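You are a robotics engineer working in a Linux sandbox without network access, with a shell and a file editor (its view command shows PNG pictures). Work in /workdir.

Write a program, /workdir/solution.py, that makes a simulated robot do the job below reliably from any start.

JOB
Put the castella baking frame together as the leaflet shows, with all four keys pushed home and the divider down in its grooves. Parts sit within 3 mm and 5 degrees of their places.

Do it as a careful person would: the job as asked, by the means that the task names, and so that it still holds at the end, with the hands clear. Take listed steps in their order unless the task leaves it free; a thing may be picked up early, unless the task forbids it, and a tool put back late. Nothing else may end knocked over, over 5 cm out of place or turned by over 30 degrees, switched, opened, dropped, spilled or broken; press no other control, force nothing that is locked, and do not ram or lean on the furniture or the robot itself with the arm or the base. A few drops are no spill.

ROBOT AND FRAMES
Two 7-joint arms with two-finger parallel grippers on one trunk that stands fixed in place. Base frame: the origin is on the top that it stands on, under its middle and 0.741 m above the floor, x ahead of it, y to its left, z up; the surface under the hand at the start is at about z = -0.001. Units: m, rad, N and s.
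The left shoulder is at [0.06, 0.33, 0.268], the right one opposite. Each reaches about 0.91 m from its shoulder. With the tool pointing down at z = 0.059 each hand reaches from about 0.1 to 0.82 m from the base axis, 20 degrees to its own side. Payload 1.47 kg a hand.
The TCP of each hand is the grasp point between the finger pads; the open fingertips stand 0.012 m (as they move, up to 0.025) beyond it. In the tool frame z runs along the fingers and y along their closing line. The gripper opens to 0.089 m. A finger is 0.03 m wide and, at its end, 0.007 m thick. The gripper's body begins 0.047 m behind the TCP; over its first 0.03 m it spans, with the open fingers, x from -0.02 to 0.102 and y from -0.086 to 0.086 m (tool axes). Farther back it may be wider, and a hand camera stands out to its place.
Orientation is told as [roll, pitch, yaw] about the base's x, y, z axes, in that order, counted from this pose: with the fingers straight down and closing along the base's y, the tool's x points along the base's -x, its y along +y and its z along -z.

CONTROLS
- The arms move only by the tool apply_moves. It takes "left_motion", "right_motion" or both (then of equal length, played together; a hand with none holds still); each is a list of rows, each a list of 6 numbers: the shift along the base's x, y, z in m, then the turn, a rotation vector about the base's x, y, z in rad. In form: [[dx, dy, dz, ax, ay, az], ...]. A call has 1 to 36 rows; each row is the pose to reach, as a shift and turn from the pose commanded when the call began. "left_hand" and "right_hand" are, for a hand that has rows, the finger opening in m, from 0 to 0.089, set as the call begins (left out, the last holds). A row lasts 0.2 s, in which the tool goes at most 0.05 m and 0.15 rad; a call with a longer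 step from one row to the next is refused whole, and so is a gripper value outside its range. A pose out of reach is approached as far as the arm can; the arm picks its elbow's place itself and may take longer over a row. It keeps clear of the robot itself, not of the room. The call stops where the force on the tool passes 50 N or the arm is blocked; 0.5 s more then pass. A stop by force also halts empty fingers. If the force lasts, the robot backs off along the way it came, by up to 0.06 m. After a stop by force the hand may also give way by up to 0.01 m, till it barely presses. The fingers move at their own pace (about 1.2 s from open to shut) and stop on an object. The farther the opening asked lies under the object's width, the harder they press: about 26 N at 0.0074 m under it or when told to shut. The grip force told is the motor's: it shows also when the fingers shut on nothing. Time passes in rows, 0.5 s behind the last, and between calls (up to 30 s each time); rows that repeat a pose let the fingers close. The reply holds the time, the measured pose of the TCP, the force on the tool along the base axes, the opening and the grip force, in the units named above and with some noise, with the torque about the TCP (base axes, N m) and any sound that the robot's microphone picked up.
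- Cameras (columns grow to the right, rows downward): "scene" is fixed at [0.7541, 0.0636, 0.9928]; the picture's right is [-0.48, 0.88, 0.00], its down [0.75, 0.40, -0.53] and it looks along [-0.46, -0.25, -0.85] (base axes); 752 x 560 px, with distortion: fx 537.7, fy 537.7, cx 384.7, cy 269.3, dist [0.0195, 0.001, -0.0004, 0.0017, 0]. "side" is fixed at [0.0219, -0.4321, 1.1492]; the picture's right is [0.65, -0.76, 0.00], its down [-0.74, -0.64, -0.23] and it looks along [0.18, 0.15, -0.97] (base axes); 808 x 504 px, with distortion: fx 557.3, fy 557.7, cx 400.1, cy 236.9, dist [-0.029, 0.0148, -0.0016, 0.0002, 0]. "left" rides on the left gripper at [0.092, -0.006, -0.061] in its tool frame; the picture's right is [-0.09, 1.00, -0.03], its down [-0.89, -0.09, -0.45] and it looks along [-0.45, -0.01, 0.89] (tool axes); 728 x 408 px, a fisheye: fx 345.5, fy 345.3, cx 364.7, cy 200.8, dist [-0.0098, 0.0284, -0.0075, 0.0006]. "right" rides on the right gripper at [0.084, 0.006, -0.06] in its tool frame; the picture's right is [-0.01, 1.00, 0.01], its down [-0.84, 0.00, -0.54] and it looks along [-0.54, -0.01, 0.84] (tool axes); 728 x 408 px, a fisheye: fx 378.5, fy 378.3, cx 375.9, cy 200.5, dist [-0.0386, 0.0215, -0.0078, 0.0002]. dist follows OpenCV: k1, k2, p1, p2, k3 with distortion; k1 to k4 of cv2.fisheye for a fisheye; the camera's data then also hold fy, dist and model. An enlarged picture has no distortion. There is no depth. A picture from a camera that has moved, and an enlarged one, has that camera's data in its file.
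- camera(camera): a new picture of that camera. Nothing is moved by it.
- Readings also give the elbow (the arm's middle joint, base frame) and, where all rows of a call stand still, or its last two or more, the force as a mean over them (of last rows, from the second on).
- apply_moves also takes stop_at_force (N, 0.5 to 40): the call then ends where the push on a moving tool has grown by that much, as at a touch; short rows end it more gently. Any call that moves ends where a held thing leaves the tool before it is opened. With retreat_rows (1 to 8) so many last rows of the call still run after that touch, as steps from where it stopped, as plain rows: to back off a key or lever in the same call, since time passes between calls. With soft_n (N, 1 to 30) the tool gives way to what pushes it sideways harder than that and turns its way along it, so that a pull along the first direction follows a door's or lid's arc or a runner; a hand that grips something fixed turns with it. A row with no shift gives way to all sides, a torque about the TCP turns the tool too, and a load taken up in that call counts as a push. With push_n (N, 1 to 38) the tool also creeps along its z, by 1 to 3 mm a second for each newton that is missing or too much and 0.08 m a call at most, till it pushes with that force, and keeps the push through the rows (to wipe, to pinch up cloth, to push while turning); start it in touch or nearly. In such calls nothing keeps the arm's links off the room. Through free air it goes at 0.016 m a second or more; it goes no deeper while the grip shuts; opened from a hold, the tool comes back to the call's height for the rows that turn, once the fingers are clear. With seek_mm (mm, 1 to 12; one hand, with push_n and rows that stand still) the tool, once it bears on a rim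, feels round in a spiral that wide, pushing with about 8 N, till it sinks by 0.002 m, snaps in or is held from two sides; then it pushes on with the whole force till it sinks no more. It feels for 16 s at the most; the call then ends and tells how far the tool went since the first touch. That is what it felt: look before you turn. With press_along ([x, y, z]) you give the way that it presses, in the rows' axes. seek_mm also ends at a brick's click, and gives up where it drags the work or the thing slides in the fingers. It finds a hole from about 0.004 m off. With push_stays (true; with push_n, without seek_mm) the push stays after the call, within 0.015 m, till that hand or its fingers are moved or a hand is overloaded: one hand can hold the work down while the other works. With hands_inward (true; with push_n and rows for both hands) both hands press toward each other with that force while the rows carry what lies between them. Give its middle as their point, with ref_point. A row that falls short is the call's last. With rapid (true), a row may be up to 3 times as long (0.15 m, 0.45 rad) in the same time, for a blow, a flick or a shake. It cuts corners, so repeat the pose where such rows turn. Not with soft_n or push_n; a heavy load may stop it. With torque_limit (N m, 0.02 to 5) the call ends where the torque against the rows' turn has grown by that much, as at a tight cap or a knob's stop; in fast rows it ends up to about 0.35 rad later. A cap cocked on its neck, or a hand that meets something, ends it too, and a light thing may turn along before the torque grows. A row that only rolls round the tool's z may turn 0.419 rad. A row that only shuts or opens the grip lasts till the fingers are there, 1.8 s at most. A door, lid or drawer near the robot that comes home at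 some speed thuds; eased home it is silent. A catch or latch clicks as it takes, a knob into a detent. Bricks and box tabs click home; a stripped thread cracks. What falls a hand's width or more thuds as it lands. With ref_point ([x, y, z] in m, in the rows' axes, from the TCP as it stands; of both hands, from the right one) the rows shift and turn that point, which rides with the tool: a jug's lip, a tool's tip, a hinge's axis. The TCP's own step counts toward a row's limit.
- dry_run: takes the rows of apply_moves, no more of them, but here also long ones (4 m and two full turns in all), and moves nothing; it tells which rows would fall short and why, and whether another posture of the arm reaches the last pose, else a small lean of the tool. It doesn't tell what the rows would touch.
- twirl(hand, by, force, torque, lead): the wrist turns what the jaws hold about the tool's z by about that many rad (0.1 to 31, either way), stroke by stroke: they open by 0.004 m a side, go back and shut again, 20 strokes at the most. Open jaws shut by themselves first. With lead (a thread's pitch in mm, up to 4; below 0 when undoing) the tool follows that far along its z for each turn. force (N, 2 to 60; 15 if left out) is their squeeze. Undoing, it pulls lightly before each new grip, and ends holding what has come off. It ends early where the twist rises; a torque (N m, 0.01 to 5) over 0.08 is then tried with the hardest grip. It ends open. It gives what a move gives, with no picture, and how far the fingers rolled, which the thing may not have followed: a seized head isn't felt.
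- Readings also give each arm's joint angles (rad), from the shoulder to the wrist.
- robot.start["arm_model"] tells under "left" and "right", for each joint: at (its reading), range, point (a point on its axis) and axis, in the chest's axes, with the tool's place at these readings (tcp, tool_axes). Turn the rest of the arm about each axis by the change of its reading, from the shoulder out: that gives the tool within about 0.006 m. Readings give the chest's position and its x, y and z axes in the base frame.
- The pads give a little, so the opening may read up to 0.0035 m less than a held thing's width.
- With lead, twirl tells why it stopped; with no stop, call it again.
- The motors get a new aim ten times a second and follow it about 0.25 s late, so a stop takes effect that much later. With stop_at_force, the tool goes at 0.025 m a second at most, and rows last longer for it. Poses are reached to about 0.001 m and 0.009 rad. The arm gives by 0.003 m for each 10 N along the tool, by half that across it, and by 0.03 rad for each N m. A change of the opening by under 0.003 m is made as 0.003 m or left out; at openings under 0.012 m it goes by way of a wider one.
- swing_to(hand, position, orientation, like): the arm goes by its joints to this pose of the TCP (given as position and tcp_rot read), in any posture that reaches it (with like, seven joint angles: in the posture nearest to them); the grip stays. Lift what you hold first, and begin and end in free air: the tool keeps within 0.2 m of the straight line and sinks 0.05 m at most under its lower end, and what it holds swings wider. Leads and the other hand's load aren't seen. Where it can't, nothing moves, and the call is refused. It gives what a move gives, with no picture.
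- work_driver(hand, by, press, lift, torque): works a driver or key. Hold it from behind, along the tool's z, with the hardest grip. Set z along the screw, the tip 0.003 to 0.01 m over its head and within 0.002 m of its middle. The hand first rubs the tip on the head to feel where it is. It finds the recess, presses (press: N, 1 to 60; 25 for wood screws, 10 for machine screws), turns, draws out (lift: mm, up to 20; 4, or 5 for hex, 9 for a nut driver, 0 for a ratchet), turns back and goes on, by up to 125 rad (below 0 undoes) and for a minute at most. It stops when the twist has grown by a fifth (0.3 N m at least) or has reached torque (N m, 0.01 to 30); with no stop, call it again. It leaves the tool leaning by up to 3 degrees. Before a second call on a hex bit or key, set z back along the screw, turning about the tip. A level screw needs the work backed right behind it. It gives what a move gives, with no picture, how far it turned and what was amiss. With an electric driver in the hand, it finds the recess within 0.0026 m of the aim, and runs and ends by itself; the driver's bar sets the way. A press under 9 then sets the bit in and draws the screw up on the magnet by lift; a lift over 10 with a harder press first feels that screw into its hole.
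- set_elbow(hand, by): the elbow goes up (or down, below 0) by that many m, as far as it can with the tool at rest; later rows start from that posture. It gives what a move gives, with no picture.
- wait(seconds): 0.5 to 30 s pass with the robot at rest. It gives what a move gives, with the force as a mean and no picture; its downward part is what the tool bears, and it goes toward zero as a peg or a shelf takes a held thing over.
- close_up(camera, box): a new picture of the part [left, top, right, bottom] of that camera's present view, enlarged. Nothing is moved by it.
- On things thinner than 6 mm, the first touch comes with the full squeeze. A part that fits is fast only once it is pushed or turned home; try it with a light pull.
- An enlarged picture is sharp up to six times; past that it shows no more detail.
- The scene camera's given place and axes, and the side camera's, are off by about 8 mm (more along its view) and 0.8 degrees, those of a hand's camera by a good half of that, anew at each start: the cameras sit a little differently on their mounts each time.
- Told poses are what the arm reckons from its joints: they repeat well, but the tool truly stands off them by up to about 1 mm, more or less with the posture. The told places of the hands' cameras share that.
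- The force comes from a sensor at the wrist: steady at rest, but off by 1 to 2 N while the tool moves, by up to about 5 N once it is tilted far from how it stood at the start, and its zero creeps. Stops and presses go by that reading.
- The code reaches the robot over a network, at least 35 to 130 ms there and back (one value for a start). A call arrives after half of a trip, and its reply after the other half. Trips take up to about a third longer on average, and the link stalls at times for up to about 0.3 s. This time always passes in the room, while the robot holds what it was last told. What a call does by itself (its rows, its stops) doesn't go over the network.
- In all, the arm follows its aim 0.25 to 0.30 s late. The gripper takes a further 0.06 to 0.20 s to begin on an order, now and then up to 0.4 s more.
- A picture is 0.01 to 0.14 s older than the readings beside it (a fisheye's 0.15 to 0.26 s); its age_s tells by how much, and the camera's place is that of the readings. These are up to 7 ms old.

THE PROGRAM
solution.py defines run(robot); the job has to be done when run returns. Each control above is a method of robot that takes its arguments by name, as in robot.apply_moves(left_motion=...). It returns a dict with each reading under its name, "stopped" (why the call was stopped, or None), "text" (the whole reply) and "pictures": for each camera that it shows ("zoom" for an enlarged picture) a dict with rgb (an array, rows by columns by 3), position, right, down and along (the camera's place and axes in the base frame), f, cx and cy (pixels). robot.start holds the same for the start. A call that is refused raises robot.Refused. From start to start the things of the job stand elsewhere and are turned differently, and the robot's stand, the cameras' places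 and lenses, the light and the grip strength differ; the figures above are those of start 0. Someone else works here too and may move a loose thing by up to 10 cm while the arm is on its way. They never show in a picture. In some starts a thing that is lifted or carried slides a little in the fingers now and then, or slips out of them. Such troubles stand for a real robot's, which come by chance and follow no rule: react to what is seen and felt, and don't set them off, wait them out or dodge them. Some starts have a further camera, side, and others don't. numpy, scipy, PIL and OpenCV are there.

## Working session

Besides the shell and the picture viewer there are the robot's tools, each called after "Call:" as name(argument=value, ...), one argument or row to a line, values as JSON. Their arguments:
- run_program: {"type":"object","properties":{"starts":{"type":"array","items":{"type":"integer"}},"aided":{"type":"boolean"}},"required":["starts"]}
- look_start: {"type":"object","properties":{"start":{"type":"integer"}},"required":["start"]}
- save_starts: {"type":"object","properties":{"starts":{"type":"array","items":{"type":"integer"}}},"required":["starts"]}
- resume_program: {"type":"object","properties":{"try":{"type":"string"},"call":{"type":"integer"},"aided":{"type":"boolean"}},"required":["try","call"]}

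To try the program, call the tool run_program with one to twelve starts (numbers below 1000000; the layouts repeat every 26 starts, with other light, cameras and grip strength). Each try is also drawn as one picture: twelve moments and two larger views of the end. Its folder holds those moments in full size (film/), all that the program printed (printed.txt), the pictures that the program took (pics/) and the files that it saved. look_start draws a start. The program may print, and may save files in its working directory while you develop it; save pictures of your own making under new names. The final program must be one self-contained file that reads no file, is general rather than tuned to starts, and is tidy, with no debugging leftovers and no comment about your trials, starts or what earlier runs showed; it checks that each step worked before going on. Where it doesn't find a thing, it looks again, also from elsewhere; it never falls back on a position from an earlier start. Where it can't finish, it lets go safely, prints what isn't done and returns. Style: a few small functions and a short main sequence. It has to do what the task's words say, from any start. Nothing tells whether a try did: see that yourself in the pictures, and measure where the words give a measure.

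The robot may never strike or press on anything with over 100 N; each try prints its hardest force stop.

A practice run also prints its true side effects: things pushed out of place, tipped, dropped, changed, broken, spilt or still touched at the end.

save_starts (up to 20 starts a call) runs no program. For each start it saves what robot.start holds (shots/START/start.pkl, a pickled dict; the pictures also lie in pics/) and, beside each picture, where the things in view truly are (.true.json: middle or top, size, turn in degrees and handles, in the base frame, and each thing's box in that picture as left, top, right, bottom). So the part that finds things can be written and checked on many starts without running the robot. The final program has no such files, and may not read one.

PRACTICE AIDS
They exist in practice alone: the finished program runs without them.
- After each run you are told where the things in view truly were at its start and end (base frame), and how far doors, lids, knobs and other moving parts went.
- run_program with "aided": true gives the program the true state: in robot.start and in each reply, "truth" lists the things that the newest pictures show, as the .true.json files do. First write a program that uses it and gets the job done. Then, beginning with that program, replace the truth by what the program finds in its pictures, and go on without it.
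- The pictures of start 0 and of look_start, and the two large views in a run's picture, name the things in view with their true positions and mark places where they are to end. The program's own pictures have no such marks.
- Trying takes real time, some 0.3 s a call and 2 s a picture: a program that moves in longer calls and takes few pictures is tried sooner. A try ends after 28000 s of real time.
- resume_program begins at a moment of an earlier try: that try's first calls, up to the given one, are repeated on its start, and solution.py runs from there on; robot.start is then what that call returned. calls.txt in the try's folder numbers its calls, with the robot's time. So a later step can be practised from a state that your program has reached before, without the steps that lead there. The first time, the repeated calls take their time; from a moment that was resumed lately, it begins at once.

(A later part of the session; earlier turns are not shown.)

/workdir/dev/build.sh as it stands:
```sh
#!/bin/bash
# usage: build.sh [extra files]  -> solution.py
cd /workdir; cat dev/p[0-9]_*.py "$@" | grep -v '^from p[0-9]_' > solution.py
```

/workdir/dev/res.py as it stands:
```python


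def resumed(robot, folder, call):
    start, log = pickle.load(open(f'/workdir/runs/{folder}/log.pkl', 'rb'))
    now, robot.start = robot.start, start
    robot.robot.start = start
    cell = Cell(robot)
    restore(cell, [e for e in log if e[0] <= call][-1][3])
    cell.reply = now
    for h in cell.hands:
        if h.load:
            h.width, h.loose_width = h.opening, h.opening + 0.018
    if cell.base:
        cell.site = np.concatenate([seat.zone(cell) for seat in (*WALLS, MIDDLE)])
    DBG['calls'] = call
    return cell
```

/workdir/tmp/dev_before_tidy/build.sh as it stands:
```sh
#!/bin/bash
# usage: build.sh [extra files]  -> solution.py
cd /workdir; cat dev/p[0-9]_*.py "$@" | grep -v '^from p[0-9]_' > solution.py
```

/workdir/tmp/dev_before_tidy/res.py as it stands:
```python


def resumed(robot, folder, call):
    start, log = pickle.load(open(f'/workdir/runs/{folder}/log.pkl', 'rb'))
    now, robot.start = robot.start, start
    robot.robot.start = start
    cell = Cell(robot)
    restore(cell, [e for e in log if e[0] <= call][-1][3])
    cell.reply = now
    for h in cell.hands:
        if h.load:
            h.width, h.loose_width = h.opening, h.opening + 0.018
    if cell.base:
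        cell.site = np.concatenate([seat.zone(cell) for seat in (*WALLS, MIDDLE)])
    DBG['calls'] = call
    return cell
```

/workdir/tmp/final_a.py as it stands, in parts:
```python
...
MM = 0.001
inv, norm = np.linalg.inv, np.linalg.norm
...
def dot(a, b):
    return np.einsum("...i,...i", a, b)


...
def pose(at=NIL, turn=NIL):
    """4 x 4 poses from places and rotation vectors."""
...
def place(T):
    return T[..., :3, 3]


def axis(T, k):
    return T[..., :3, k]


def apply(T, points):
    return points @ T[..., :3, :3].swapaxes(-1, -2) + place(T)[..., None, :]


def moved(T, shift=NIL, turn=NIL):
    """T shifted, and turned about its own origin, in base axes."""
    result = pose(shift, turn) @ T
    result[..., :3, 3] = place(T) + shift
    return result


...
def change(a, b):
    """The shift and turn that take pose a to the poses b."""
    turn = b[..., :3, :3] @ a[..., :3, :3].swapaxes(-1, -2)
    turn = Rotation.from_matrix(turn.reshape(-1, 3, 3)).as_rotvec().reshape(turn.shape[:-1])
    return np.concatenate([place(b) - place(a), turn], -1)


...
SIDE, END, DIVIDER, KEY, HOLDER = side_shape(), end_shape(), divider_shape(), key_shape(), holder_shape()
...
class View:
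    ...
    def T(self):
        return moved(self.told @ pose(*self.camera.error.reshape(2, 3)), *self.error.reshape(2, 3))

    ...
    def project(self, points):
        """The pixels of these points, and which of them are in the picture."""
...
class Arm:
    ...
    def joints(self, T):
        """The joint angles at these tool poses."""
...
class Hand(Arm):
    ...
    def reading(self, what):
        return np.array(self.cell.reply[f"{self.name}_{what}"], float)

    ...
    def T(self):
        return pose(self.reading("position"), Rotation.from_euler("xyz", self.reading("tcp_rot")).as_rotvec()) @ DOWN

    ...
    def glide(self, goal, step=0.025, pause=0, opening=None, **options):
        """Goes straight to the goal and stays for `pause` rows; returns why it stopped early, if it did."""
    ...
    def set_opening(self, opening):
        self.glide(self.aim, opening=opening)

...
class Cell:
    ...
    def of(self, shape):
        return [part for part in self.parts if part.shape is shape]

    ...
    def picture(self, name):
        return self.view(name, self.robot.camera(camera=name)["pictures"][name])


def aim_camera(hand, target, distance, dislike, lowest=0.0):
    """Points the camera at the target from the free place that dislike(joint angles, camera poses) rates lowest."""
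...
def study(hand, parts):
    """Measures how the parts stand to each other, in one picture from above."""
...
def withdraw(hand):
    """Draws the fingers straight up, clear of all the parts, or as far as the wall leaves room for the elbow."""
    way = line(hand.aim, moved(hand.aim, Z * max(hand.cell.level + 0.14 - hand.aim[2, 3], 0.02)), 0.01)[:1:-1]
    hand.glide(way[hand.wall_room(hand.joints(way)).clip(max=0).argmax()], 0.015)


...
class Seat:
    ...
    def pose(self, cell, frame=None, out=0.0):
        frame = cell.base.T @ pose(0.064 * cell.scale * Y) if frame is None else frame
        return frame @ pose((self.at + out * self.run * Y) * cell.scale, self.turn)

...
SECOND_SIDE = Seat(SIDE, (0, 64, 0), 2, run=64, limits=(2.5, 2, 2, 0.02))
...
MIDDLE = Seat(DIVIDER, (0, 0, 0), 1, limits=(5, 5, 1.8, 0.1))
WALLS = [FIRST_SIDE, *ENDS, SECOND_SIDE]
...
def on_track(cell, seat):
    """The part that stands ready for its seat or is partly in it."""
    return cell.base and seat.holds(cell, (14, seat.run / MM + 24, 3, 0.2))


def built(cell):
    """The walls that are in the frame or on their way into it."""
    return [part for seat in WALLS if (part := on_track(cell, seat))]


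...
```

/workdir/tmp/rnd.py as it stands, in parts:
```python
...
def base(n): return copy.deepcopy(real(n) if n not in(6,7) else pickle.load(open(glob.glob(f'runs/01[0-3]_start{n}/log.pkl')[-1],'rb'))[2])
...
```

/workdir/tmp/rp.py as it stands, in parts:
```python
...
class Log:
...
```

Call:
run_program(
  starts=[5200,5201,5202,5203,5204,5205,5206,5207,5208,5209],
)

```text
start 5200: the program ran to its end; ended at 794 s after 423 calls; force stops 0; side effects: none; picture: runs/043_start5200/film.png
truly, at the start (base frame, m): long frame side middle [0.353, -0.108, 0.045], turned -5.0 degrees; short frame end middle [0.318, -0.405, 0.045], turned 75.0 degrees; long frame side middle [0.423, 0.081, 0.045], turned -61.0 degrees; loaf divider middle [0.298, -0.482, 0.045], turned 95.0 degrees; frame key middle [0.233, -0.57, 0.059], turned -91.0 degrees; frame key middle [0.291, -0.571, 0.059], turned -91.0 degrees; short frame end middle [0.361, -0.283, 0.045], turned 112.0 degrees; frame key middle [0.35, -0.572, 0.059], turned -91.0 degrees; frame key middle [0.409, -0.573, 0.059], turned -91.0 degrees; leaflet middle [0.614, -0.271, 0.132], turned -98.0 degrees; key holder middle [0.317, -0.571, 0.034], turned -91.0 degrees; green prep board middle [0.338, -0.206, 0.005], turned -96.0 degrees
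truly, at the end (base frame, m): long frame side middle [0.401, 0.096, 0.045], turned 174.0 degrees; short frame end middle [0.49, 0.023, 0.045], turned 174.0 degrees; long frame side middle [0.386, -0.029, 0.045], turned -6.0 degrees; loaf divider middle [0.394, 0.034, 0.045], turned -7.0 degrees; frame key middle [0.306, 0.126, 0.061], turned -6.0 degrees; frame key middle [0.499, 0.105, 0.061], turned -6.0 degrees; short frame end middle [0.297, 0.044, 0.045], turned -6.0 degrees; frame key middle [0.481, -0.059, 0.061], turned 173.0 degrees; frame key middle [0.287, -0.038, 0.061], turned 174.0 degrees; key holder middle [0.317, -0.571, 0.034], turned -91.0 degrees
Setback: a long side slipped out of the left hand.
Setback: a long side slipped out of the left hand.
Setback: the key has been moved.
The frame is together.

start 5201: the program ran to its end; ended at 716 s after 371 calls; force stops 0; side effects: none; picture: runs/043_start5201/film.png
truly, at the start (base frame, m): long frame side middle [0.539, -0.056, 0.045], turned -160.0 degrees; short frame end middle [0.327, -0.065, 0.045], turned -8.0 degrees; long frame side middle [0.904, -0.153, 0.045], turned -9.0 degrees; loaf divider middle [0.282, -0.075, 0.045], turned 162.0 degrees; frame key middle [0.2, -0.142, 0.059], turned 2.0 degrees; frame key middle [0.203, -0.085, 0.059], turned 15.0 degrees; short frame end middle [0.734, -0.07, 0.045], turned -17.0 degrees; frame key middle [0.188, -0.03, 0.059], turned 15.0 degrees; frame key middle [0.172, 0.025, 0.059], turned 15.0 degrees; leaflet middle [0.527, -0.336, 0.133], turned 178.0 degrees; key holder middle [0.196, -0.061, 0.035], turned 15.0 degrees; green prep board middle [0.537, -0.056, 0.006], turned 178.0 degrees
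truly, at the end (base frame, m): long frame side middle [0.421, -0.024, 0.045], turned -92.0 degrees; short frame end middle [0.486, 0.068, 0.045], turned 88.0 degrees; long frame side middle [0.544, -0.029, 0.045], turned 88.0 degrees; loaf divider middle [0.483, -0.026, 0.045], turned -92.0 degrees; frame key middle [0.567, 0.065, 0.061], turned -93.0 degrees; frame key middle [0.56, -0.124, 0.061], turned -92.0 degrees; short frame end middle [0.479, -0.121, 0.045], turned 88.0 degrees; frame key middle [0.399, -0.118, 0.061], turned 88.0 degrees; frame key middle [0.406, 0.072, 0.061], turned 88.0 degrees; leaflet middle [0.527, -0.336, 0.133], turned 178.0 degrees; open biscuit bag middle [0.21, -0.703, 0.121], turned -78.0 degrees; bag sealer power button middle [0.487, -0.735, 0.14], slid to -0.0 (shut 0.0, open 0.004); open biscuit bag middle [0.291, -0.808, 0.121], turned -77.0 degrees
truly, parts that move: bag sealer power button slides from 0 (shut) to 4 (open) mm: -0 at the start, -0 to -0 on the way, -0 at the end
Setback: a long side slipped out of the right hand.
The frame is together.

start 5202: the program ran to its end; ended at 641 s after 365 calls; force stops 0; side effects: none; picture: runs/043_start5202/film.png
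truly, at the start (base frame, m): long frame side middle [0.543, 0.03, 0.035], turned 55.0 degrees; short frame end middle [0.307, -0.012, 0.035], turned 7.0 degrees; long frame side middle [0.837, 0.026, 0.035], turned 98.0 degrees; loaf divider middle [0.261, -0.027, 0.035], turned 21.0 degrees; frame key middle [0.162, -0.148, 0.049], turned 8.0 degrees; frame key middle [0.172, -0.099, 0.049], turned 9.0 degrees; short frame end middle [0.718, 0.058, 0.035], turned -49.0 degrees; frame key middle [0.163, -0.043, 0.049], turned 9.0 degrees; frame key middle [0.174, 0.016, 0.048], turned -1.0 degrees; leaflet middle [0.568, -0.243, 0.123], turned -168.0 degrees; key holder middle [0.168, -0.074, 0.025], turned 9.0 degrees; green prep board middle [0.508, 0.03, -0.004], turned -168.0 degrees
truly, at the end (base frame, m): long frame side middle [0.39, -0.001, 0.035], turned -77.0 degrees; short frame end middle [0.47, -0.08, 0.035], turned -77.0 degrees; long frame side middle [0.509, 0.025, 0.035], turned 102.0 degrees; loaf divider middle [0.45, 0.011, 0.035], turned -78.0 degrees; frame key middle [0.508, 0.121, 0.051], turned -77.0 degrees; frame key middle [0.392, -0.098, 0.051], turned 102.0 degrees; short frame end middle [0.43, 0.104, 0.035], turned 102.0 degrees; frame key middle [0.548, -0.063, 0.051], turned -78.0 degrees; frame key middle [0.351, 0.087, 0.051], turned 103.0 degrees; open biscuit bag middle [0.427, -0.643, 0.112], turned -67.0 degrees; open biscuit bag middle [0.393, -0.78, 0.112], turned -75.0 degrees; leaflet middle [0.568, -0.243, 0.123], turned -168.0 degrees
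truly, parts that move: bag sealer power button slides from 0 (shut) to 4 (open) mm: -0 at the start, -0 to -0 on the way, -0 at the end
Setback: a key is not where it was.
The frame is together.

start 5203: the program ran to its end; ended at 599 s after 329 calls; force stops 0; side effects: none; picture: runs/043_start5203/film.png
truly, at the start (base frame, m): long frame side middle [0.354, 0.206, 0.04], turned -2.0 degrees; short frame end middle [0.473, 0.001, 0.04], turned 10.0 degrees; long frame side middle [0.288, 0.578, 0.04], turned -133.0 degrees; loaf divider middle [0.362, -0.101, 0.04], turned -62.0 degrees; frame key middle [0.489, -0.167, 0.054], turned 93.0 degrees; frame key middle [0.43, -0.17, 0.054], turned 93.0 degrees; short frame end middle [0.31, 0.389, 0.04], turned 108.0 degrees; frame key middle [0.371, -0.173, 0.054], turned 93.0 degrees; frame key middle [0.313, -0.176, 0.054], turned 93.0 degrees; key holder middle [0.404, -0.171, 0.029], turned 93.0 degrees; leaflet middle [0.602, 0.201, 0.127], turned -84.0 degrees; green prep board middle [0.324, 0.17, 0.0], turned -84.0 degrees
truly, at the end (base frame, m): long frame side middle [0.35, 0.156, 0.04], turned -175.0 degrees; short frame end middle [0.453, 0.103, 0.04], turned 6.0 degrees; long frame side middle [0.362, 0.031, 0.04], turned 5.0 degrees; loaf divider middle [0.356, 0.093, 0.04], turned 6.0 degrees; frame key middle [0.444, 0.185, 0.056], turned 6.0 degrees; frame key middle [0.267, 0.002, 0.056], turned -175.0 degrees; short frame end middle [0.259, 0.085, 0.04], turned -175.0 degrees; frame key middle [0.461, 0.02, 0.056], turned -175.0 degrees; frame key middle [0.251, 0.167, 0.056], turned 5.0 degrees
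The frame is together.

start 5204: the program ran to its end; ended at 564 s after 315 calls; force stops 0; side effects: none; picture: runs/043_start5204/film.png
truly, at the start (base frame, m): long frame side middle [0.55, -0.033, 0.04], turned -4.0 degrees; short frame end middle [0.322, -0.02, 0.04], turned 10.0 degrees; long frame side middle [0.785, 0.027, 0.04], turned 101.0 degrees; loaf divider middle [0.268, -0.033, 0.04], turned -153.0 degrees; frame key middle [0.236, -0.131, 0.054], turned 23.0 degrees; frame key middle [0.213, -0.076, 0.054], turned 23.0 degrees; short frame end middle [0.618, 0.042, 0.04], turned 64.0 degrees; frame key middle [0.189, -0.02, 0.054], turned 23.0 degrees; frame key middle [0.166, 0.036, 0.054], turned 23.0 degrees; green prep board middle [0.527, 0.027, -0.001], turned -169.0 degrees; leaflet middle [0.579, -0.248, 0.126], turned -169.0 degrees; key holder middle [0.202, -0.051, 0.029], turned 23.0 degrees
truly, at the end (base frame, m): long frame side middle [0.416, 0.047, 0.04], turned -79.0 degrees; short frame end middle [0.499, -0.038, 0.04], turned 101.0 degrees; long frame side middle [0.543, 0.071, 0.04], turned 101.0 degrees; loaf divider middle [0.481, 0.059, 0.04], turned -79.0 degrees; frame key middle [0.545, 0.173, 0.056], turned -79.0 degrees; frame key middle [0.415, -0.055, 0.056], turned 100.0 degrees; short frame end middle [0.461, 0.158, 0.04], turned -79.0 degrees; frame key middle [0.378, 0.142, 0.056], turned 100.0 degrees; frame key middle [0.582, -0.022, 0.056], turned -80.0 degrees; open biscuit bag middle [0.354, -0.688, 0.113], turned -73.0 degrees; open biscuit bag middle [0.419, -0.773, 0.113], turned 101.0 degrees; bag sealer power button middle [0.629, -0.646, 0.133], slid to -0.0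 (shut 0.0, open 0.004); leaflet middle [0.579, -0.248, 0.126], turned -169.0 degrees
truly, parts that move: bag sealer power button slides from 0 (shut) to 4 (open) mm: -0 at the start, -0 to -0 on the way, -0 at the end
The frame is together.

start 5205: the program ran to its end; ended at 654 s after 390 calls; force stops 0; side effects: none; picture: runs/043_start5205/film.png
truly, at the start (base frame, m): long frame side middle [0.417, -0.005, 0.034], turned -84.0 degrees; short frame end middle [0.297, -0.026, 0.034], turned 15.0 degrees; long frame side middle [0.841, 0.066, 0.034], turned 100.0 degrees; loaf divider middle [0.236, -0.048, 0.034], turned 177.0 degrees; frame key middle [0.192, -0.153, 0.048], turned 17.0 degrees; frame key middle [0.178, -0.098, 0.048], turned 14.0 degrees; short frame end middle [0.618, 0.01, 0.034], turned 104.0 degrees; frame key middle [0.164, -0.043, 0.048], turned 14.0 degrees; frame key middle [0.15, 0.011, 0.048], turned 14.0 degrees; leaflet middle [0.572, -0.23, 0.123], turned -167.0 degrees; key holder middle [0.172, -0.074, 0.024], turned 14.0 degrees; green prep board middle [0.487, 0.042, -0.004], turned -166.0 degrees
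truly, at the end (base frame, m): long frame side middle [0.373, -0.005, 0.034], turned -75.0 degrees; short frame end middle [0.454, -0.079, 0.034], turned 105.0 degrees; long frame side middle [0.489, 0.026, 0.034], turned 105.0 degrees; loaf divider middle [0.43, 0.011, 0.034], turned -75.0 degrees; frame key middle [0.377, -0.099, 0.05], turned 104.0 degrees; frame key middle [0.531, -0.059, 0.05], turned -76.0 degrees; short frame end middle [0.407, 0.101, 0.034], turned 105.0 degrees; frame key middle [0.484, 0.121, 0.05], turned -75.0 degrees; frame key middle [0.33, 0.081, 0.05], turned 105.0 degrees; open biscuit bag middle [0.361, -0.682, 0.167], turned -75.0 degrees; open biscuit bag middle [0.412, -0.78, 0.112], turned -79.0 degrees; leaflet middle [0.572, -0.23, 0.123], turned -167.0 degrees
truly, parts that move: bag sealer power button slides from 0 (shut) to 4 (open) mm: -0 at the start, -0 to -0 on the way, -0 at the end
The frame is together.

start 5206: the program ran to its end; ended at 616 s after 335 calls; force stops 0; side effects: none; picture: runs/043_start5206/film.png
truly, at the start (base frame, m): long frame side middle [0.474, 0.322, 0.04], turned -174.0 degrees; short frame end middle [0.55, 0.232, 0.04], turned 135.0 degrees; long frame side middle [0.144, 0.157, 0.04], turned -125.0 degrees; loaf divider middle [0.706, 0.264, 0.04], turned 15.0 degrees; frame key middle [0.752, 0.39, 0.055], turned -171.0 degrees; frame key middle [0.762, 0.33, 0.055], turned -171.0 degrees; short frame end middle [0.326, 0.129, 0.04], turned 125.0 degrees; frame key middle [0.772, 0.269, 0.055], turned -171.0 degrees; frame key middle [0.781, 0.209, 0.055], turned -176.0 degrees; leaflet middle [0.385, 0.448, 0.125], turned 15.0 degrees; green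 prep board middle [0.458, 0.177, -0.001], turned 15.0 degrees; bag sealer power button middle [0.307, 0.841, 0.133], slid to -0.0 (shut 0.0, open 0.004)
truly, at the end (base frame, m): long frame side middle [0.366, 0.143, 0.04], turned -165.0 degrees; short frame end middle [0.48, 0.105, 0.04], turned -165.0 degrees; long frame side middle [0.399, 0.017, 0.04], turned 15.0 degrees; loaf divider middle [0.383, 0.079, 0.04], turned -165.0 degrees; frame key middle [0.306, -0.029, 0.057], turned -165.0 degrees; frame key middle [0.502, 0.022, 0.057], turned -165.0 degrees; short frame end middle [0.285, 0.054, 0.04], turned 14.0 degrees; frame key middle [0.263, 0.137, 0.057], turned 14.0 degrees; frame key middle [0.458, 0.188, 0.057], turned 15.0 degrees; leaflet middle [0.385, 0.448, 0.125], turned 15.0 degrees; key holder middle [0.766, 0.303, 0.029], turned -171.0 degrees
truly, parts that move: bag sealer power button slides from 0 (shut) to 4 (open) mm: -0 at the start, -0 to -0 on the way, -0 at the end
Setback: the left hand finds too few places to look from.
The frame is together.

start 5207: the program ran to its end; ended at 590 s after 325 calls; force stops 0; side effects: none; picture: runs/043_start5207/film.png
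truly, at the start (base frame, m): long frame side middle [0.491, -0.199, 0.036], turned 4.0 degrees; short frame end middle [0.276, -0.152, 0.036], turned -16.0 degrees; long frame side middle [0.83, -0.316, 0.036], turned 111.0 degrees; loaf divider middle [0.238, -0.137, 0.036], turned 152.0 degrees; frame key middle [0.09, -0.207, 0.05], turned -19.0 degrees; frame key middle [0.109, -0.154, 0.05], turned -19.0 degrees; short frame end middle [0.494, -0.282, 0.036], turned -67.0 degrees; frame key middle [0.128, -0.1, 0.05], turned -19.0 degrees; frame key middle [0.147, -0.047, 0.05], turned -19.0 degrees; green prep board middle [0.486, -0.177, -0.003], turned 167.0 degrees; leaflet middle [0.383, -0.445, 0.124], turned 165.0 degrees; key holder middle [0.118, -0.13, 0.026], turned -19.0 degrees; bag sealer power button middle [0.289, -0.832, 0.131], slid to -0.0 (shut 0.0, open 0.004)
truly, at the end (base frame, m): long frame side middle [0.379, -0.106, 0.036], turned -103.0 degrees; short frame end middle [0.416, -0.211, 0.036], turned -103.0 degrees; long frame side middle [0.497, -0.134, 0.036], turned 77.0 degrees; loaf divider middle [0.439, -0.121, 0.036], turned -103.0 degrees; frame key middle [0.494, -0.229, 0.052], turned -104.0 degrees; frame key middle [0.538, -0.047, 0.052], turned -104.0 degrees; short frame end middle [0.46, -0.029, 0.036], turned -103.0 degrees; frame key middle [0.338, -0.193, 0.052], turned 77.0 degrees; frame key middle [0.382, -0.01, 0.052], turned 77.0 degrees; leaflet middle [0.383, -0.445, 0.124], turned 165.0 degrees; bag sealer power button middle [0.289, -0.832, 0.131], slid to -0.0 (shut 0.0, open 0.004); open biscuit bag middle [0.059, -0.735, 0.111], turned -122.0 degrees; bag sealer arm middle [0.282, -0.968, 0.25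], turned to -0.0 degrees (shut 0.0, open 24.0)
truly, parts that move: bag sealer power button slides from 0 (shut) to 4 (open) mm: -0 at the start, -0 to -0 on the way, -0 at the end; bag sealer arm turns from 0 (shut) to 24 (open) degrees: -0 at the start, -0 to -0 on the way, -0 at the end
The frame is together.

start 5208: the program ran to its end; ended at 793 s after 439 calls; force stops 0; side effects: none; picture: runs/043_start5208/film.png
truly, at the start (base frame, m): long frame side middle [0.505, -0.176, 0.041], turned 171.0 degrees; short frame end middle [0.36, -0.087, 0.041], turned -21.0 degrees; long frame side middle [0.883, -0.167, 0.041], turned -167.0 degrees; loaf divider middle [0.291, -0.074, 0.041], turned 173.0 degrees; frame key middle [0.187, -0.155, 0.056], turned -24.0 degrees; frame key middle [0.201, -0.1, 0.056], turned -13.0 degrees; short frame end middle [0.598, -0.097, 0.041], turned 85.0 degrees; frame key middle [0.194, -0.04, 0.056], turned -14.0 degrees; frame key middle [0.209, 0.022, 0.056], turned -10.0 degrees; leaflet middle [0.519, -0.361, 0.124], turned 173.0 degrees; key holder middle [0.185, -0.074, 0.029], turned -14.0 degrees; green prep board middle [0.555, -0.083, -0.002], turned 173.0 degrees
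truly, at the end (base frame, m): long frame side middle [0.431, -0.041, 0.041], turned -97.0 degrees; short frame end middle [0.511, 0.055, 0.041], turned -97.0 degrees; long frame side middle [0.566, -0.057, 0.041], turned 83.0 degrees; loaf divider middle [0.498, -0.049, 0.041], turned 83.0 degrees; frame key middle [0.6, 0.044, 0.058], turned -97.0 degrees; frame key middle [0.575, -0.164, 0.058], turned -97.0 degrees; short frame end middle [0.486, -0.153, 0.041], turned 83.0 degrees; frame key middle [0.397, -0.143, 0.058], turned 83.0 degrees; frame key middle [0.422, 0.066, 0.058], turned 83.0 degrees; leaflet middle [0.519, -0.361, 0.124], turned 173.0 degrees; open biscuit bag middle [0.191, -0.69, 0.113], turned -128.0 degrees; bag sealer power button middle [0.443, -0.754, 0.132], slid to -0.0 (shut 0.0, open 0.004)
truly, parts that move: bag sealer power button slides from 0 (shut) to 4 (open) mm: -0 at the start, -0 to -0 on the way, -0 at the end
Setback: the key has been moved.
The frame is together.

start 5209: the program ran to its end; ended at 607 s after 347 calls; force stops 0; side effects: none; picture: runs/043_start5209/film.png
truly, at the start (base frame, m): long frame side middle [0.478, 0.069, 0.045], turned 50.0 degrees; short frame end middle [0.35, -0.002, 0.045], turned -6.0 degrees; long frame side middle [0.886, 0.057, 0.045], turned 21.0 degrees; loaf divider middle [0.276, -0.027, 0.045], turned 14.0 degrees; frame key middle [0.193, -0.123, 0.06], turned 40.0 degrees; frame key middle [0.188, -0.078, 0.06], turned 33.0 degrees; short frame end middle [0.694, 0.106, 0.045], turned 3.0 degrees; frame key middle [0.156, -0.028, 0.06], turned 33.0 degrees; frame key middle [0.124, 0.021, 0.06], turned 33.0 degrees; leaflet middle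 [0.582, -0.197, 0.132], turned -166.0 degrees; green prep board middle [0.51, 0.074, 0.005], turned -166.0 degrees; key holder middle [0.174, -0.056, 0.035], turned 33.0 degrees
truly, at the end (base frame, m): long frame side middle [0.418, 0.023, 0.045], turned -77.0 degrees; short frame end middle [0.457, 0.133, 0.045], turned -76.0 degrees; long frame side middle [0.542, 0.053, 0.045], turned 103.0 degrees; loaf divider middle [0.481, 0.038, 0.045], turned -76.0 degrees; frame key middle [0.538, 0.153, 0.062], turned -77.0 degrees; frame key middle [0.421, -0.077, 0.062], turned 103.0 degrees; short frame end middle [0.502, -0.057, 0.045], turned -76.0 degrees; frame key middle [0.376, 0.113, 0.062], turned 104.0 degrees; frame key middle [0.583, -0.038, 0.062], turned -77.0 degrees; open biscuit bag middle [0.446, -0.615, 0.12], turned -60.0 degrees; leaflet middle [0.582, -0.197, 0.132], turned -166.0 degrees; open biscuit bag middle [0.45, -0.729, 0.12], turned -76.0 degrees
truly, parts that move: bag sealer power button slides from 0 (shut) to 4 (open) mm: -0 at the start, -0 to -0 on the way, -0 at the end
Setback: a key is not where it was.
The frame is together.
```

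```bash
cd /workdir; ls runs/043_start5200 runs/043_start5200/film; cat > tmp/m.py <<'E'
"""deviation of the true end poses (mm, degrees) from the seats, seen from either long side"""
import numpy as np
def check(name,length,sides,ends,div,keys):
    s=length/266; S,E,D,K=(np.array(v,float) for v in (sides,ends,[div],keys)); P=np.vstack([S,E,D,K]); worst=0
    mid=S[:,:3].mean(0); x=np.r_[(E[0]-E[1])[:2],0]; x/=np.linalg.norm(x)
    x=x*2*200+sum((k[:3]-mid)*[1,1,0]*np.sign((k[:3]-mid)@x) for k in K); x/=np.linalg.norm(x)
    L=(P[:,:3]-mid)@np.array([x,np.cross([0,0,1],x),[0,0,1]]).T
    off=L-np.sign(L+1e-9)*s*np.array([(0,64,0)]*2+[(100,0,0)]*2+[(0,0,0)]+[(100,84,16.3)]*4)
    rel=max(np.linalg.norm(off-off[k],axis=1).max() for k in (0,1))
    yaw=np.degrees(np.arctan2(x[1],x[0])); turn=abs((P[:,3]-yaw+90)%180-90).max()
    facing=set(np.round(np.cos(np.radians(K[:,3]-yaw))*np.sign(L[5:,1]))), set(np.round(np.cos(np.radians(S[:,3]-yaw))*np.sign(L[:2,1])))
    print(name,'about the middle %.1f mm, from either side %.1f mm, turn %.1f deg'%(np.linalg.norm(off,axis=1).max(),rel,turn),'corners',len({tuple(np.sign(l[:2])) for l in L[5:]}),'keys/sides facing',[[int(v) for v in f] for f in facing])
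if __name__=='__main__':
    check(5200,259,[(401,96,45,174),(386,-29,45,-6)],[(490,23,45,174),(297,44,45,-6)],(394,34,45,-7),[(306,126,61,-6),(499,105,61,-6),(481,-59,61,173),(287,-38,61,174)])
    check(5201,252,[(421,-24,45,-92),(544,-29,45,88)],[(486,68,45,88),(479,-121,45,88)],(483,-26,45,-92),[(567,65,61,-93),(560,-124,61,-92),(399,-118,61,88),(406,72,61,88)])
    check(5202,251,[(390,-1,35,-77),(509,25,35,102)],[(470,-80,35,-77),(430,104,35,102)],(450,11,35,-78),[(508,121,51,-77),(392,-98,51,102),(548,-63,51,-78),(351,87,51,103)])
    check(5203,259,[(350,156,40,-175),(362,31,40,5)],[(453,103,40,6),(259,85,40,-175)],(356,93,40,6),[(444,185,56,6),(267,2,56,-175),(461,20,56,-175),(251,167,56,5)])
    check(5204,266,[(416,47,40,-79),(543,71,40,101)],[(499,-38,40,101),(461,158,40,-79)],(481,59,40,-79),[(545,173,56,-79),(415,-55,56,100),(378,142,56,100),(582,-22,56,-80)])
    check(5205,249,[(373,-5,34,-75),(489,26,34,105)],[(454,-79,34,105),(407,101,34,105)],(430,11,34,-75),[(377,-99,50,104),(531,-59,50,-76),(484,121,50,-75),(330,81,50,105)])
    check(5206,269,[(366,143,40,-165),(399,17,40,15)],[(480,105,40,-165),(285,54,40,14)],(383,79,40,-165),[(306,-29,57,-165),(502,22,57,-165),(263,137,57,14),(458,188,57,15)])
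    check(5207,250,[(379,-106,36,-103),(497,-134,36,77)],[(416,-211,36,-103),(460,-29,36,-103)],(439,-121,36,-103),[(494,-229,52,-104),(538,-47,52,-104),(338,-193,52,77),(382,-10,52,77)])
    check(5208,280,[(431,-41,41,-97),(566,-57,41,83)],[(511,55,41,-97),(486,-153,41,83)],(498,-49,41,83),[(600,44,58,-97),(575,-164,58,-97),(397,-143,58,83),(422,66,58,83)])
    check(5209,260,[(418,23,45,-77),(542,53,45,103)],[(457,133,45,-76),(502,-57,45,-76)],(481,38,45,-76),[(538,153,62,-77),(421,-77,62,103),(376,113,62,104),(583,-38,62,-77)])
E
python tmp/m.py
python - <<'E'
import cv2,glob,numpy as np
ims=[]
for r in sorted(glob.glob('runs/043_*')):
    im=cv2.imread(r+'/film.png'); ims.append(cv2.resize(im[600:,:640],(400,250)))
cv2.imwrite('tmp/a.jpg',np.vstack([np.hstack((ims+[ims[0]*0]*2)[i:i+4]) for i in (0,4,8)]))
E
```

```text
runs/043_start5200:
calls.txt
film
film.png
pics
printed.txt
solution.py

runs/043_start5200/film:
00_0s.png
01_37s.png
02_71s.png
03_113s.png
04_160s.png
05_204s.png
06_286s.png
07_357s.png
08_485s.png
09_654s.png
10_726s.png
11_794s.png
5200 about the middle 1.1 mm, from either side 2.1 mm, turn 0.8 deg corners 4 keys/sides facing [[1], [-1]]
5201 about the middle 1.6 mm, from either side 2.5 mm, turn 0.9 deg corners 4 keys/sides facing [[1], [-1]]
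5202 about the middle 1.4 mm, from either side 1.8 mm, turn 0.7 deg corners 4 keys/sides facing [[1], [-1]]
5203 about the middle 1.7 mm, from either side 2.2 mm, turn 0.7 deg corners 4 keys/sides facing [[1], [-1]]
5204 about the middle 1.9 mm, from either side 2.4 mm, turn 0.8 deg corners 4 keys/sides facing [[1], [-1]]
5205 about the middle 2.0 mm, from either side 2.1 mm, turn 0.6 deg corners 4 keys/sides facing [[1], [-1]]
5206 about the middle 1.5 mm, from either side 1.9 mm, turn 0.6 deg corners 4 keys/sides facing [[1], [-1]]
5207 about the middle 1.7 mm, from either side 2.2 mm, turn 0.6 deg corners 4 keys/sides facing [[1], [-1]]
5208 about the middle 1.5 mm, from either side 2.0 mm, turn 0.2 deg corners 4 keys/sides facing [[1], [-1]]
5209 about the middle 2.3 mm, from either side 3.4 mm, turn 0.7 deg corners 4 keys/sides facing [[1], [-1]]
```

View /workdir/tmp/a.jpg

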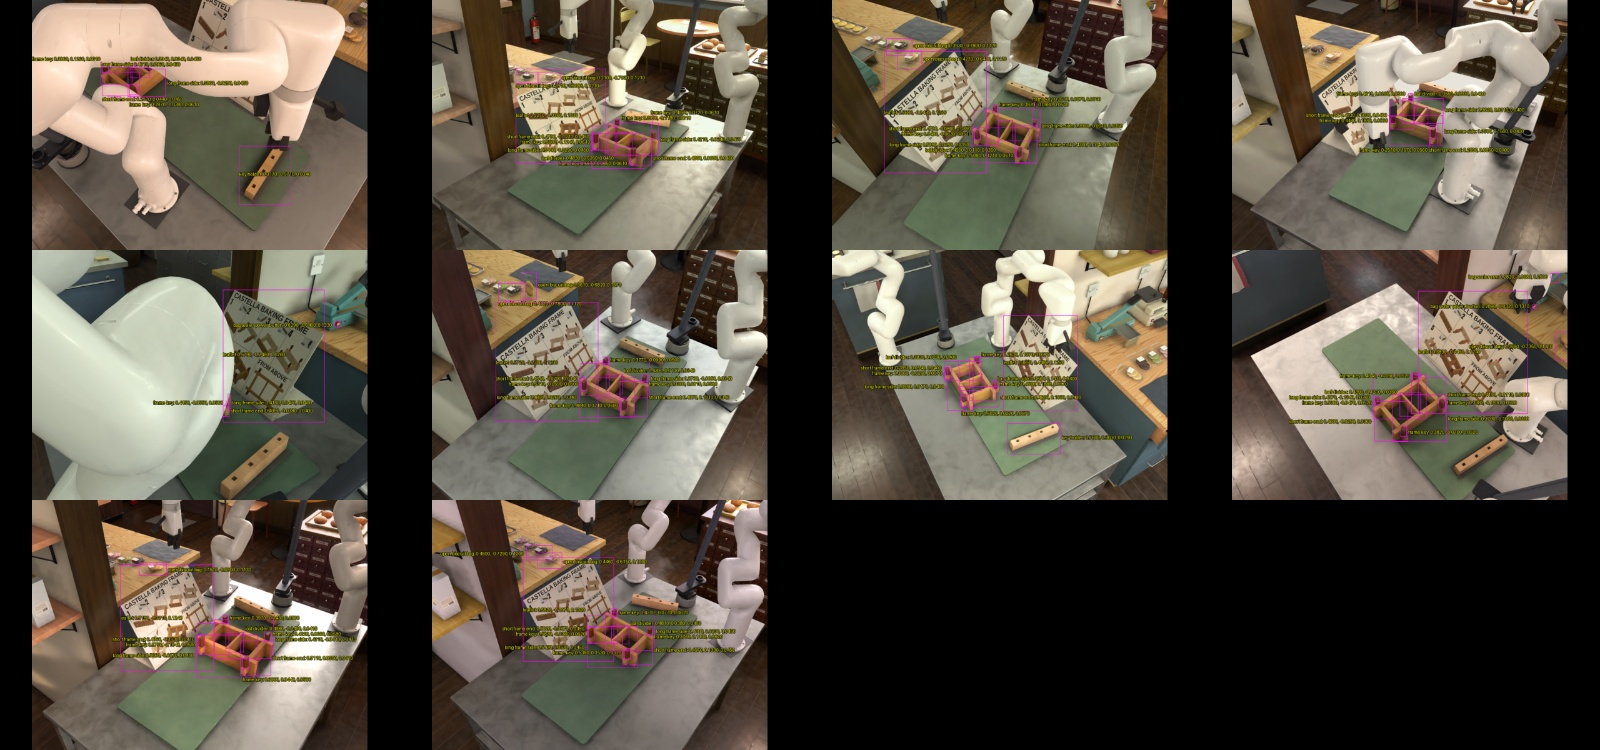

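```bash
cd /workdir; cat > dev/x12.py <<'E'


def _run(robot):
    cell = resumed(robot, '041_start304', 186)
    for h in cell.hands:
        h.aim, h.load = h.T, None
    out = axis(cell.base.T, 1)
    o, h = sorted(cell.hands, key=lambda h: dot(place(h.T), out))
    part = next(p for p in cell.of(SIDE) if p is not cell.base)
    def tell(w):
        print(w, 'span %.2f' % (dot(place(h.T) - place(o.T), out) / MM), h.reading('ft_force'), o.reading('ft_force'), cell.reply['stopped'])
    tell('start')
    for k in range(STEPS):
        stopped = h.glide(moved(h.aim, -0.002 * out), 0.002, pause=2); tell(k)
        if stopped or norm(h.reading('ft_force')) > 25:
            break
    for x in (h, o):
        x.set_opening(0.04)
    for x in (h, o):
        withdraw(x)
    part.T = SECOND_SIDE.facing(cell, part)
    study(h, built(cell))
    print("home", [change(s.facing(cell, p), p.T)[:3] @ cell.base.T[:3, :3] / MM for s in WALLS[1:] for p in [on_track(cell, s)]])
    ims = []
    for x, y in ((100, -55), (100, 55), (-100, 55)):
        spot = apply(MIDDLE.pose(cell) @ pose(turn=-MIDDLE.turn), np.array([[x, y, 35]]) * MM * cell.scale)[0]
        aim_camera(h, spot, 0.17, lambda a, eyes: 0.1 * norm(a - h.angles, axis=1) + 9 * np.arccos(-eyes[:, 2, 2].clip(-1, 1)))
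        u, v = cell.picture(h.name).project(spot[None])[0][0]
        ims.append(cv2.resize(robot.close_up(camera=h.name, box=[int(u) - 50, int(v) - 50, int(u) + 50, int(v) + 50])['pictures']['zoom']['rgb'], (500, 500)))
    cv2.imwrite('joints.jpg', np.hstack(ims)[..., ::-1])


STEPS = 0
E
dev/build.sh dev/dbg.py dev/res.py dev/x12.py
```

```text
(no output)
```

Call:
resume_program(
  try="041_start304",
  call=186,
  aided=true,
)

```text
start 304: the program ran to its end; ended at 347 s after 17 calls; force stops 0; side effects: none; picture: runs/044_start304/film.png
truly, at the start (base frame, m): long frame side middle [0.479, -0.076, 0.043], turned 65.0 degrees; short frame end middle [0.397, -0.079, 0.043], turned 161.0 degrees; long frame side middle [0.397, 0.394, 0.043], turned 97.0 degrees; loaf divider middle [0.392, -0.255, 0.043], turned 77.0 degrees; frame key middle [0.502, -0.331, 0.057], turned 103.0 degrees; frame key middle [0.444, -0.345, 0.057], turned 103.0 degrees; short frame end middle [0.412, 0.201, 0.043], turned 86.0 degrees; frame key middle [0.386, -0.358, 0.057], turned 103.0 degrees; frame key middle [0.327, -0.371, 0.057], turned 103.0 degrees; key holder middle [0.418, -0.351, 0.032], turned 103.0 degrees; green prep board middle [0.378, 0.016, 0.002], turned -88.0 degrees; leaflet middle [0.657, 0.024, 0.129], turned -88.0 degrees
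truly, at the end (base frame, m): long frame side middle [0.464, 0.003, 0.043], turned 93.0 degrees; short frame end middle [0.405, -0.098, 0.043], turned 93.0 degrees; long frame side middle [0.337, -0.002, 0.043], turned -87.0 degrees; loaf divider middle [0.392, -0.255, 0.043], turned 77.0 degrees; frame key middle [0.502, -0.331, 0.057], turned 103.0 degrees; frame key middle [0.444, -0.345, 0.057], turned 103.0 degrees; short frame end middle [0.395, 0.099, 0.043], turned 93.0 degrees; frame key middle [0.386, -0.358, 0.057], turned 103.0 degrees; frame key middle [0.327, -0.371, 0.057], turned 103.0 degrees; green prep board middle [0.378, 0.016, 0.002], turned -88.0 degrees; key holder middle [0.418, -0.351, 0.032], turned 103.0 degrees; leaflet middle [0.657, 0.024, 0.129], turned -88.0 degrees
start span 125.35 [-3.2  0.4  0.2] [ 2.2  0.  -0.1] None
home [array([0.78, 0.43, 0.  ]), array([0.29, 0.2 , 0.  ]), array([0.71, 0.68, 0.  ])]
calls 203 pictures 7 real 494 cpu 2
```

```bash
cd /workdir; sed -i 's/^STEPS = 0/STEPS = 7/' dev/x12.py; dev/build.sh dev/dbg.py dev/res.py dev/x12.py
```

```text
(no output)
```

Call:
resume_program(
  try="041_start304",
  call=186,
  aided=true,
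)

```text
start 304: the program ran to its end; ended at 356 s after 24 calls; force stops 0; side effects: none; picture: runs/045_start304/film.png
truly, at the start (base frame, m): long frame side middle [0.479, -0.076, 0.043], turned 65.0 degrees; short frame end middle [0.397, -0.079, 0.043], turned 161.0 degrees; long frame side middle [0.397, 0.394, 0.043], turned 97.0 degrees; loaf divider middle [0.392, -0.255, 0.043], turned 77.0 degrees; frame key middle [0.502, -0.331, 0.057], turned 103.0 degrees; frame key middle [0.444, -0.345, 0.057], turned 103.0 degrees; short frame end middle [0.412, 0.201, 0.043], turned 86.0 degrees; frame key middle [0.386, -0.358, 0.057], turned 103.0 degrees; frame key middle [0.327, -0.371, 0.057], turned 103.0 degrees; key holder middle [0.418, -0.351, 0.032], turned 103.0 degrees; green prep board middle [0.378, 0.016, 0.002], turned -88.0 degrees; leaflet middle [0.657, 0.024, 0.129], turned -88.0 degrees
truly, at the end (base frame, m): long frame side middle [0.469, 0.003, 0.043], turned 91.0 degrees; short frame end middle [0.406, -0.097, 0.043], turned 91.0 degrees; long frame side middle [0.342, -0.001, 0.043], turned -89.0 degrees; loaf divider middle [0.392, -0.255, 0.043], turned 77.0 degrees; frame key middle [0.502, -0.331, 0.057], turned 103.0 degrees; frame key middle [0.444, -0.345, 0.057], turned 103.0 degrees; short frame end middle [0.404, 0.099, 0.043], turned 91.0 degrees; frame key middle [0.386, -0.358, 0.057], turned 103.0 degrees; frame key middle [0.327, -0.371, 0.057], turned 103.0 degrees; green prep board middle [0.378, 0.016, 0.002], turned -88.0 degrees; key holder middle [0.418, -0.351, 0.032], turned 103.0 degrees; leaflet middle [0.657, 0.024, 0.129], turned -88.0 degrees
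start span 125.35 [-3.2  0.4  0.2] [ 2.2  0.  -0.1] None
0 span 124.63 [-5.1  1.2  1.3] [4.7 0.2 0. ] None
1 span 124.42 [-6.9  0.9  2.5] [6.1 0.3 0. ] None
2 span 124.10 [-7.8 -0.5  1. ] [ 7.1  0.6 -0.1] None
3 span 124.08 [-8.7 -0.4  1.3] [ 8.8  0.8 -0.1] None
4 span 123.65 [-10.6  -0.5   2. ] [10.3  0.8 -0.4] None
5 span 123.65 [-12.2   0.5   3.3] [11.9  0.1 -0.2] None
6 span 123.52 [-14.3   1.1   3.2] [13.5 -0.4 -0.3] None
home [array([-0.65,  0.47,  0.  ]), array([-1.65,  0.21,  0.  ]), array([-2.44,  0.67,  0.  ])]
calls 210 pictures 7 real 75 cpu 1
```

```bash
cd /workdir; cp tmp/final_a.py solution.py; python -c "
import cv2,numpy as np
cv2.imwrite('tmp/a.jpg',np.vstack([cv2.imread(f'runs/{r}_start304/joints.jpg') for r in ('044','045')]))"
```

```text
(no output)
```

View /workdir/tmp/a.jpg

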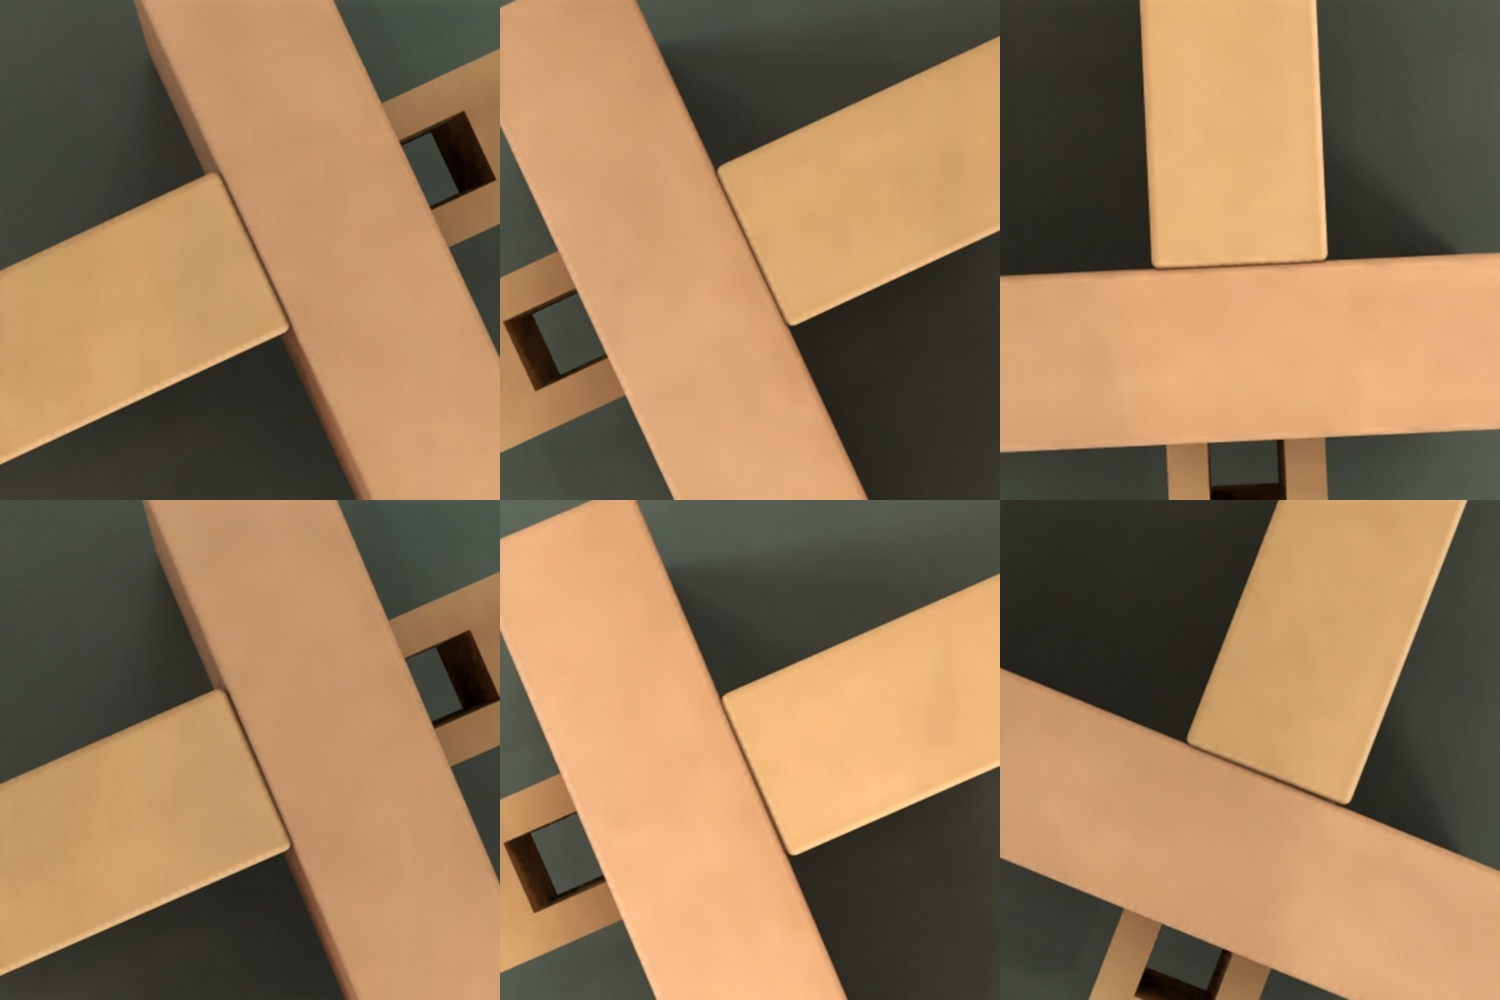

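```bash
cd /workdir; sed -i 's/(0,64,0)/(0,64.34,0)/; s/(100,84,16.3)/(100,84.34,16.3)/' tmp/m.py; python tmp/m.py | cut -c1-75; cat > tmp/t2.py <<'E'
from rp import *
L=Log('041_start306')
for k in (0,3,4,5,6,7,8,12,20):
    e=L.log[k]; b,h,f=e[3]['board']; print(k,e[0],*e[1],place(b),np.degrees(np.arctan2(b[1,0],b[0,0])).round(),h,e[3]['reply']['left_joint angles'])
print(L.r.start['left_joint angles'])
E
PYTHONPATH=$PYTHONPATH:tmp python tmp/t2.py; head -30 runs/043_start5206/calls.txt | cut -c1-110
```

```text
5200 about the middle 0.9 mm, from either side 1.7 mm, turn 0.8 deg corners
5201 about the middle 1.3 mm, from either side 1.9 mm, turn 0.9 deg corners
5202 about the middle 1.1 mm, from either side 1.2 mm, turn 0.7 deg corners
5203 about the middle 1.5 mm, from either side 1.8 mm, turn 0.7 deg corners
5204 about the middle 1.7 mm, from either side 1.8 mm, turn 0.8 deg corners
5205 about the middle 1.8 mm, from either side 2.1 mm, turn 0.6 deg corners
5206 about the middle 1.2 mm, from either side 1.2 mm, turn 0.6 deg corners
5207 about the middle 1.5 mm, from either side 1.8 mm, turn 0.6 deg corners
5208 about the middle 1.2 mm, from either side 1.4 mm, turn 0.2 deg corners
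5209 about the middle 2.0 mm, from either side 2.9 mm, turn 0.7 deg corners
0 4 left [ 0.92 -0.62  0.01] -113.0 [0.51 0.28] [0.49, 0.831, 0.065, 0.869, 0.401, 0.845, -2.679]
3 12 right [ 0.92 -0.62  0.01] -113.0 [0.51 0.28] [-0.984, -0.621, -0.007, 2.192, -0.007, 1.569, 0.009]
4 14 right [ 0.92 -0.62  0.01] -113.0 [0.51 0.28] [-0.984, -0.621, -0.009, 2.192, -0.007, 1.569, 0.009]
5 16 right [ 0.92 -0.62  0.01] -113.0 [0.51 0.28] [-0.984, -0.621, -0.009, 2.192, -0.007, 1.569, 0.009]
6 18 right [ 0.92 -0.62  0.01] -113.0 [0.51 0.28] [-0.984, -0.621, -0.009, 2.192, -0.007, 1.569, 0.009]
7 20 scene [ 0.92 -0.62  0.01] -113.0 [0.51 0.28] [-0.984, -0.621, -0.009, 2.192, -0.007, 1.569, 0.009]
8 21 side [ 0.92 -0.62  0.01] -113.0 [0.51 0.28] [-0.984, -0.621, -0.009, 2.192, -0.007, 1.569, 0.009]
12 30 left [ 0.33 -0.02  0.01] -87.0 [0.43 0.17] [1.29, 0.426, 0.003, 1.319, -0.089, 1.182, -0.745]
20 49 side [ 0.33 -0.02  0.01] -87.0 [0.43 0.17] [-0.988, -0.621, -0.003, 2.19, -0.005, 1.567, 0.01]
[0.766, -0.257, -0.103, 2.037, -0.026, 1.36, -2.47]
1 2.5 s swing_to
2 4.6 s swing_to
3 6.8 s swing_to
4 14.8 s swing_to
5 17.1 s swing_to
6 17.2 s camera
7 19.8 s swing_to
8 19.8 s camera
9 22.0 s swing_to
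10 22.0 s camera
11 24.2 s swing_to
12 24.2 s camera
13 26.4 s swing_to
14 26.5 s camera
15 29.4 s swing_to
16 32.3 s swing_to
17 32.3 s camera
18 32.5 s camera
19 34.1 s swing_to
20 36.2 s swing_to
21 37.9 s swing_to
22 40.0 s swing_to
23 48.1 s apply_moves
24 48.2 s camera
25 51.0 s swing_to
26 51.0 s camera
27 52.8 s swing_to
28 52.8 s camera
29 55.3 s swing_to
30 55.4 s camera
```

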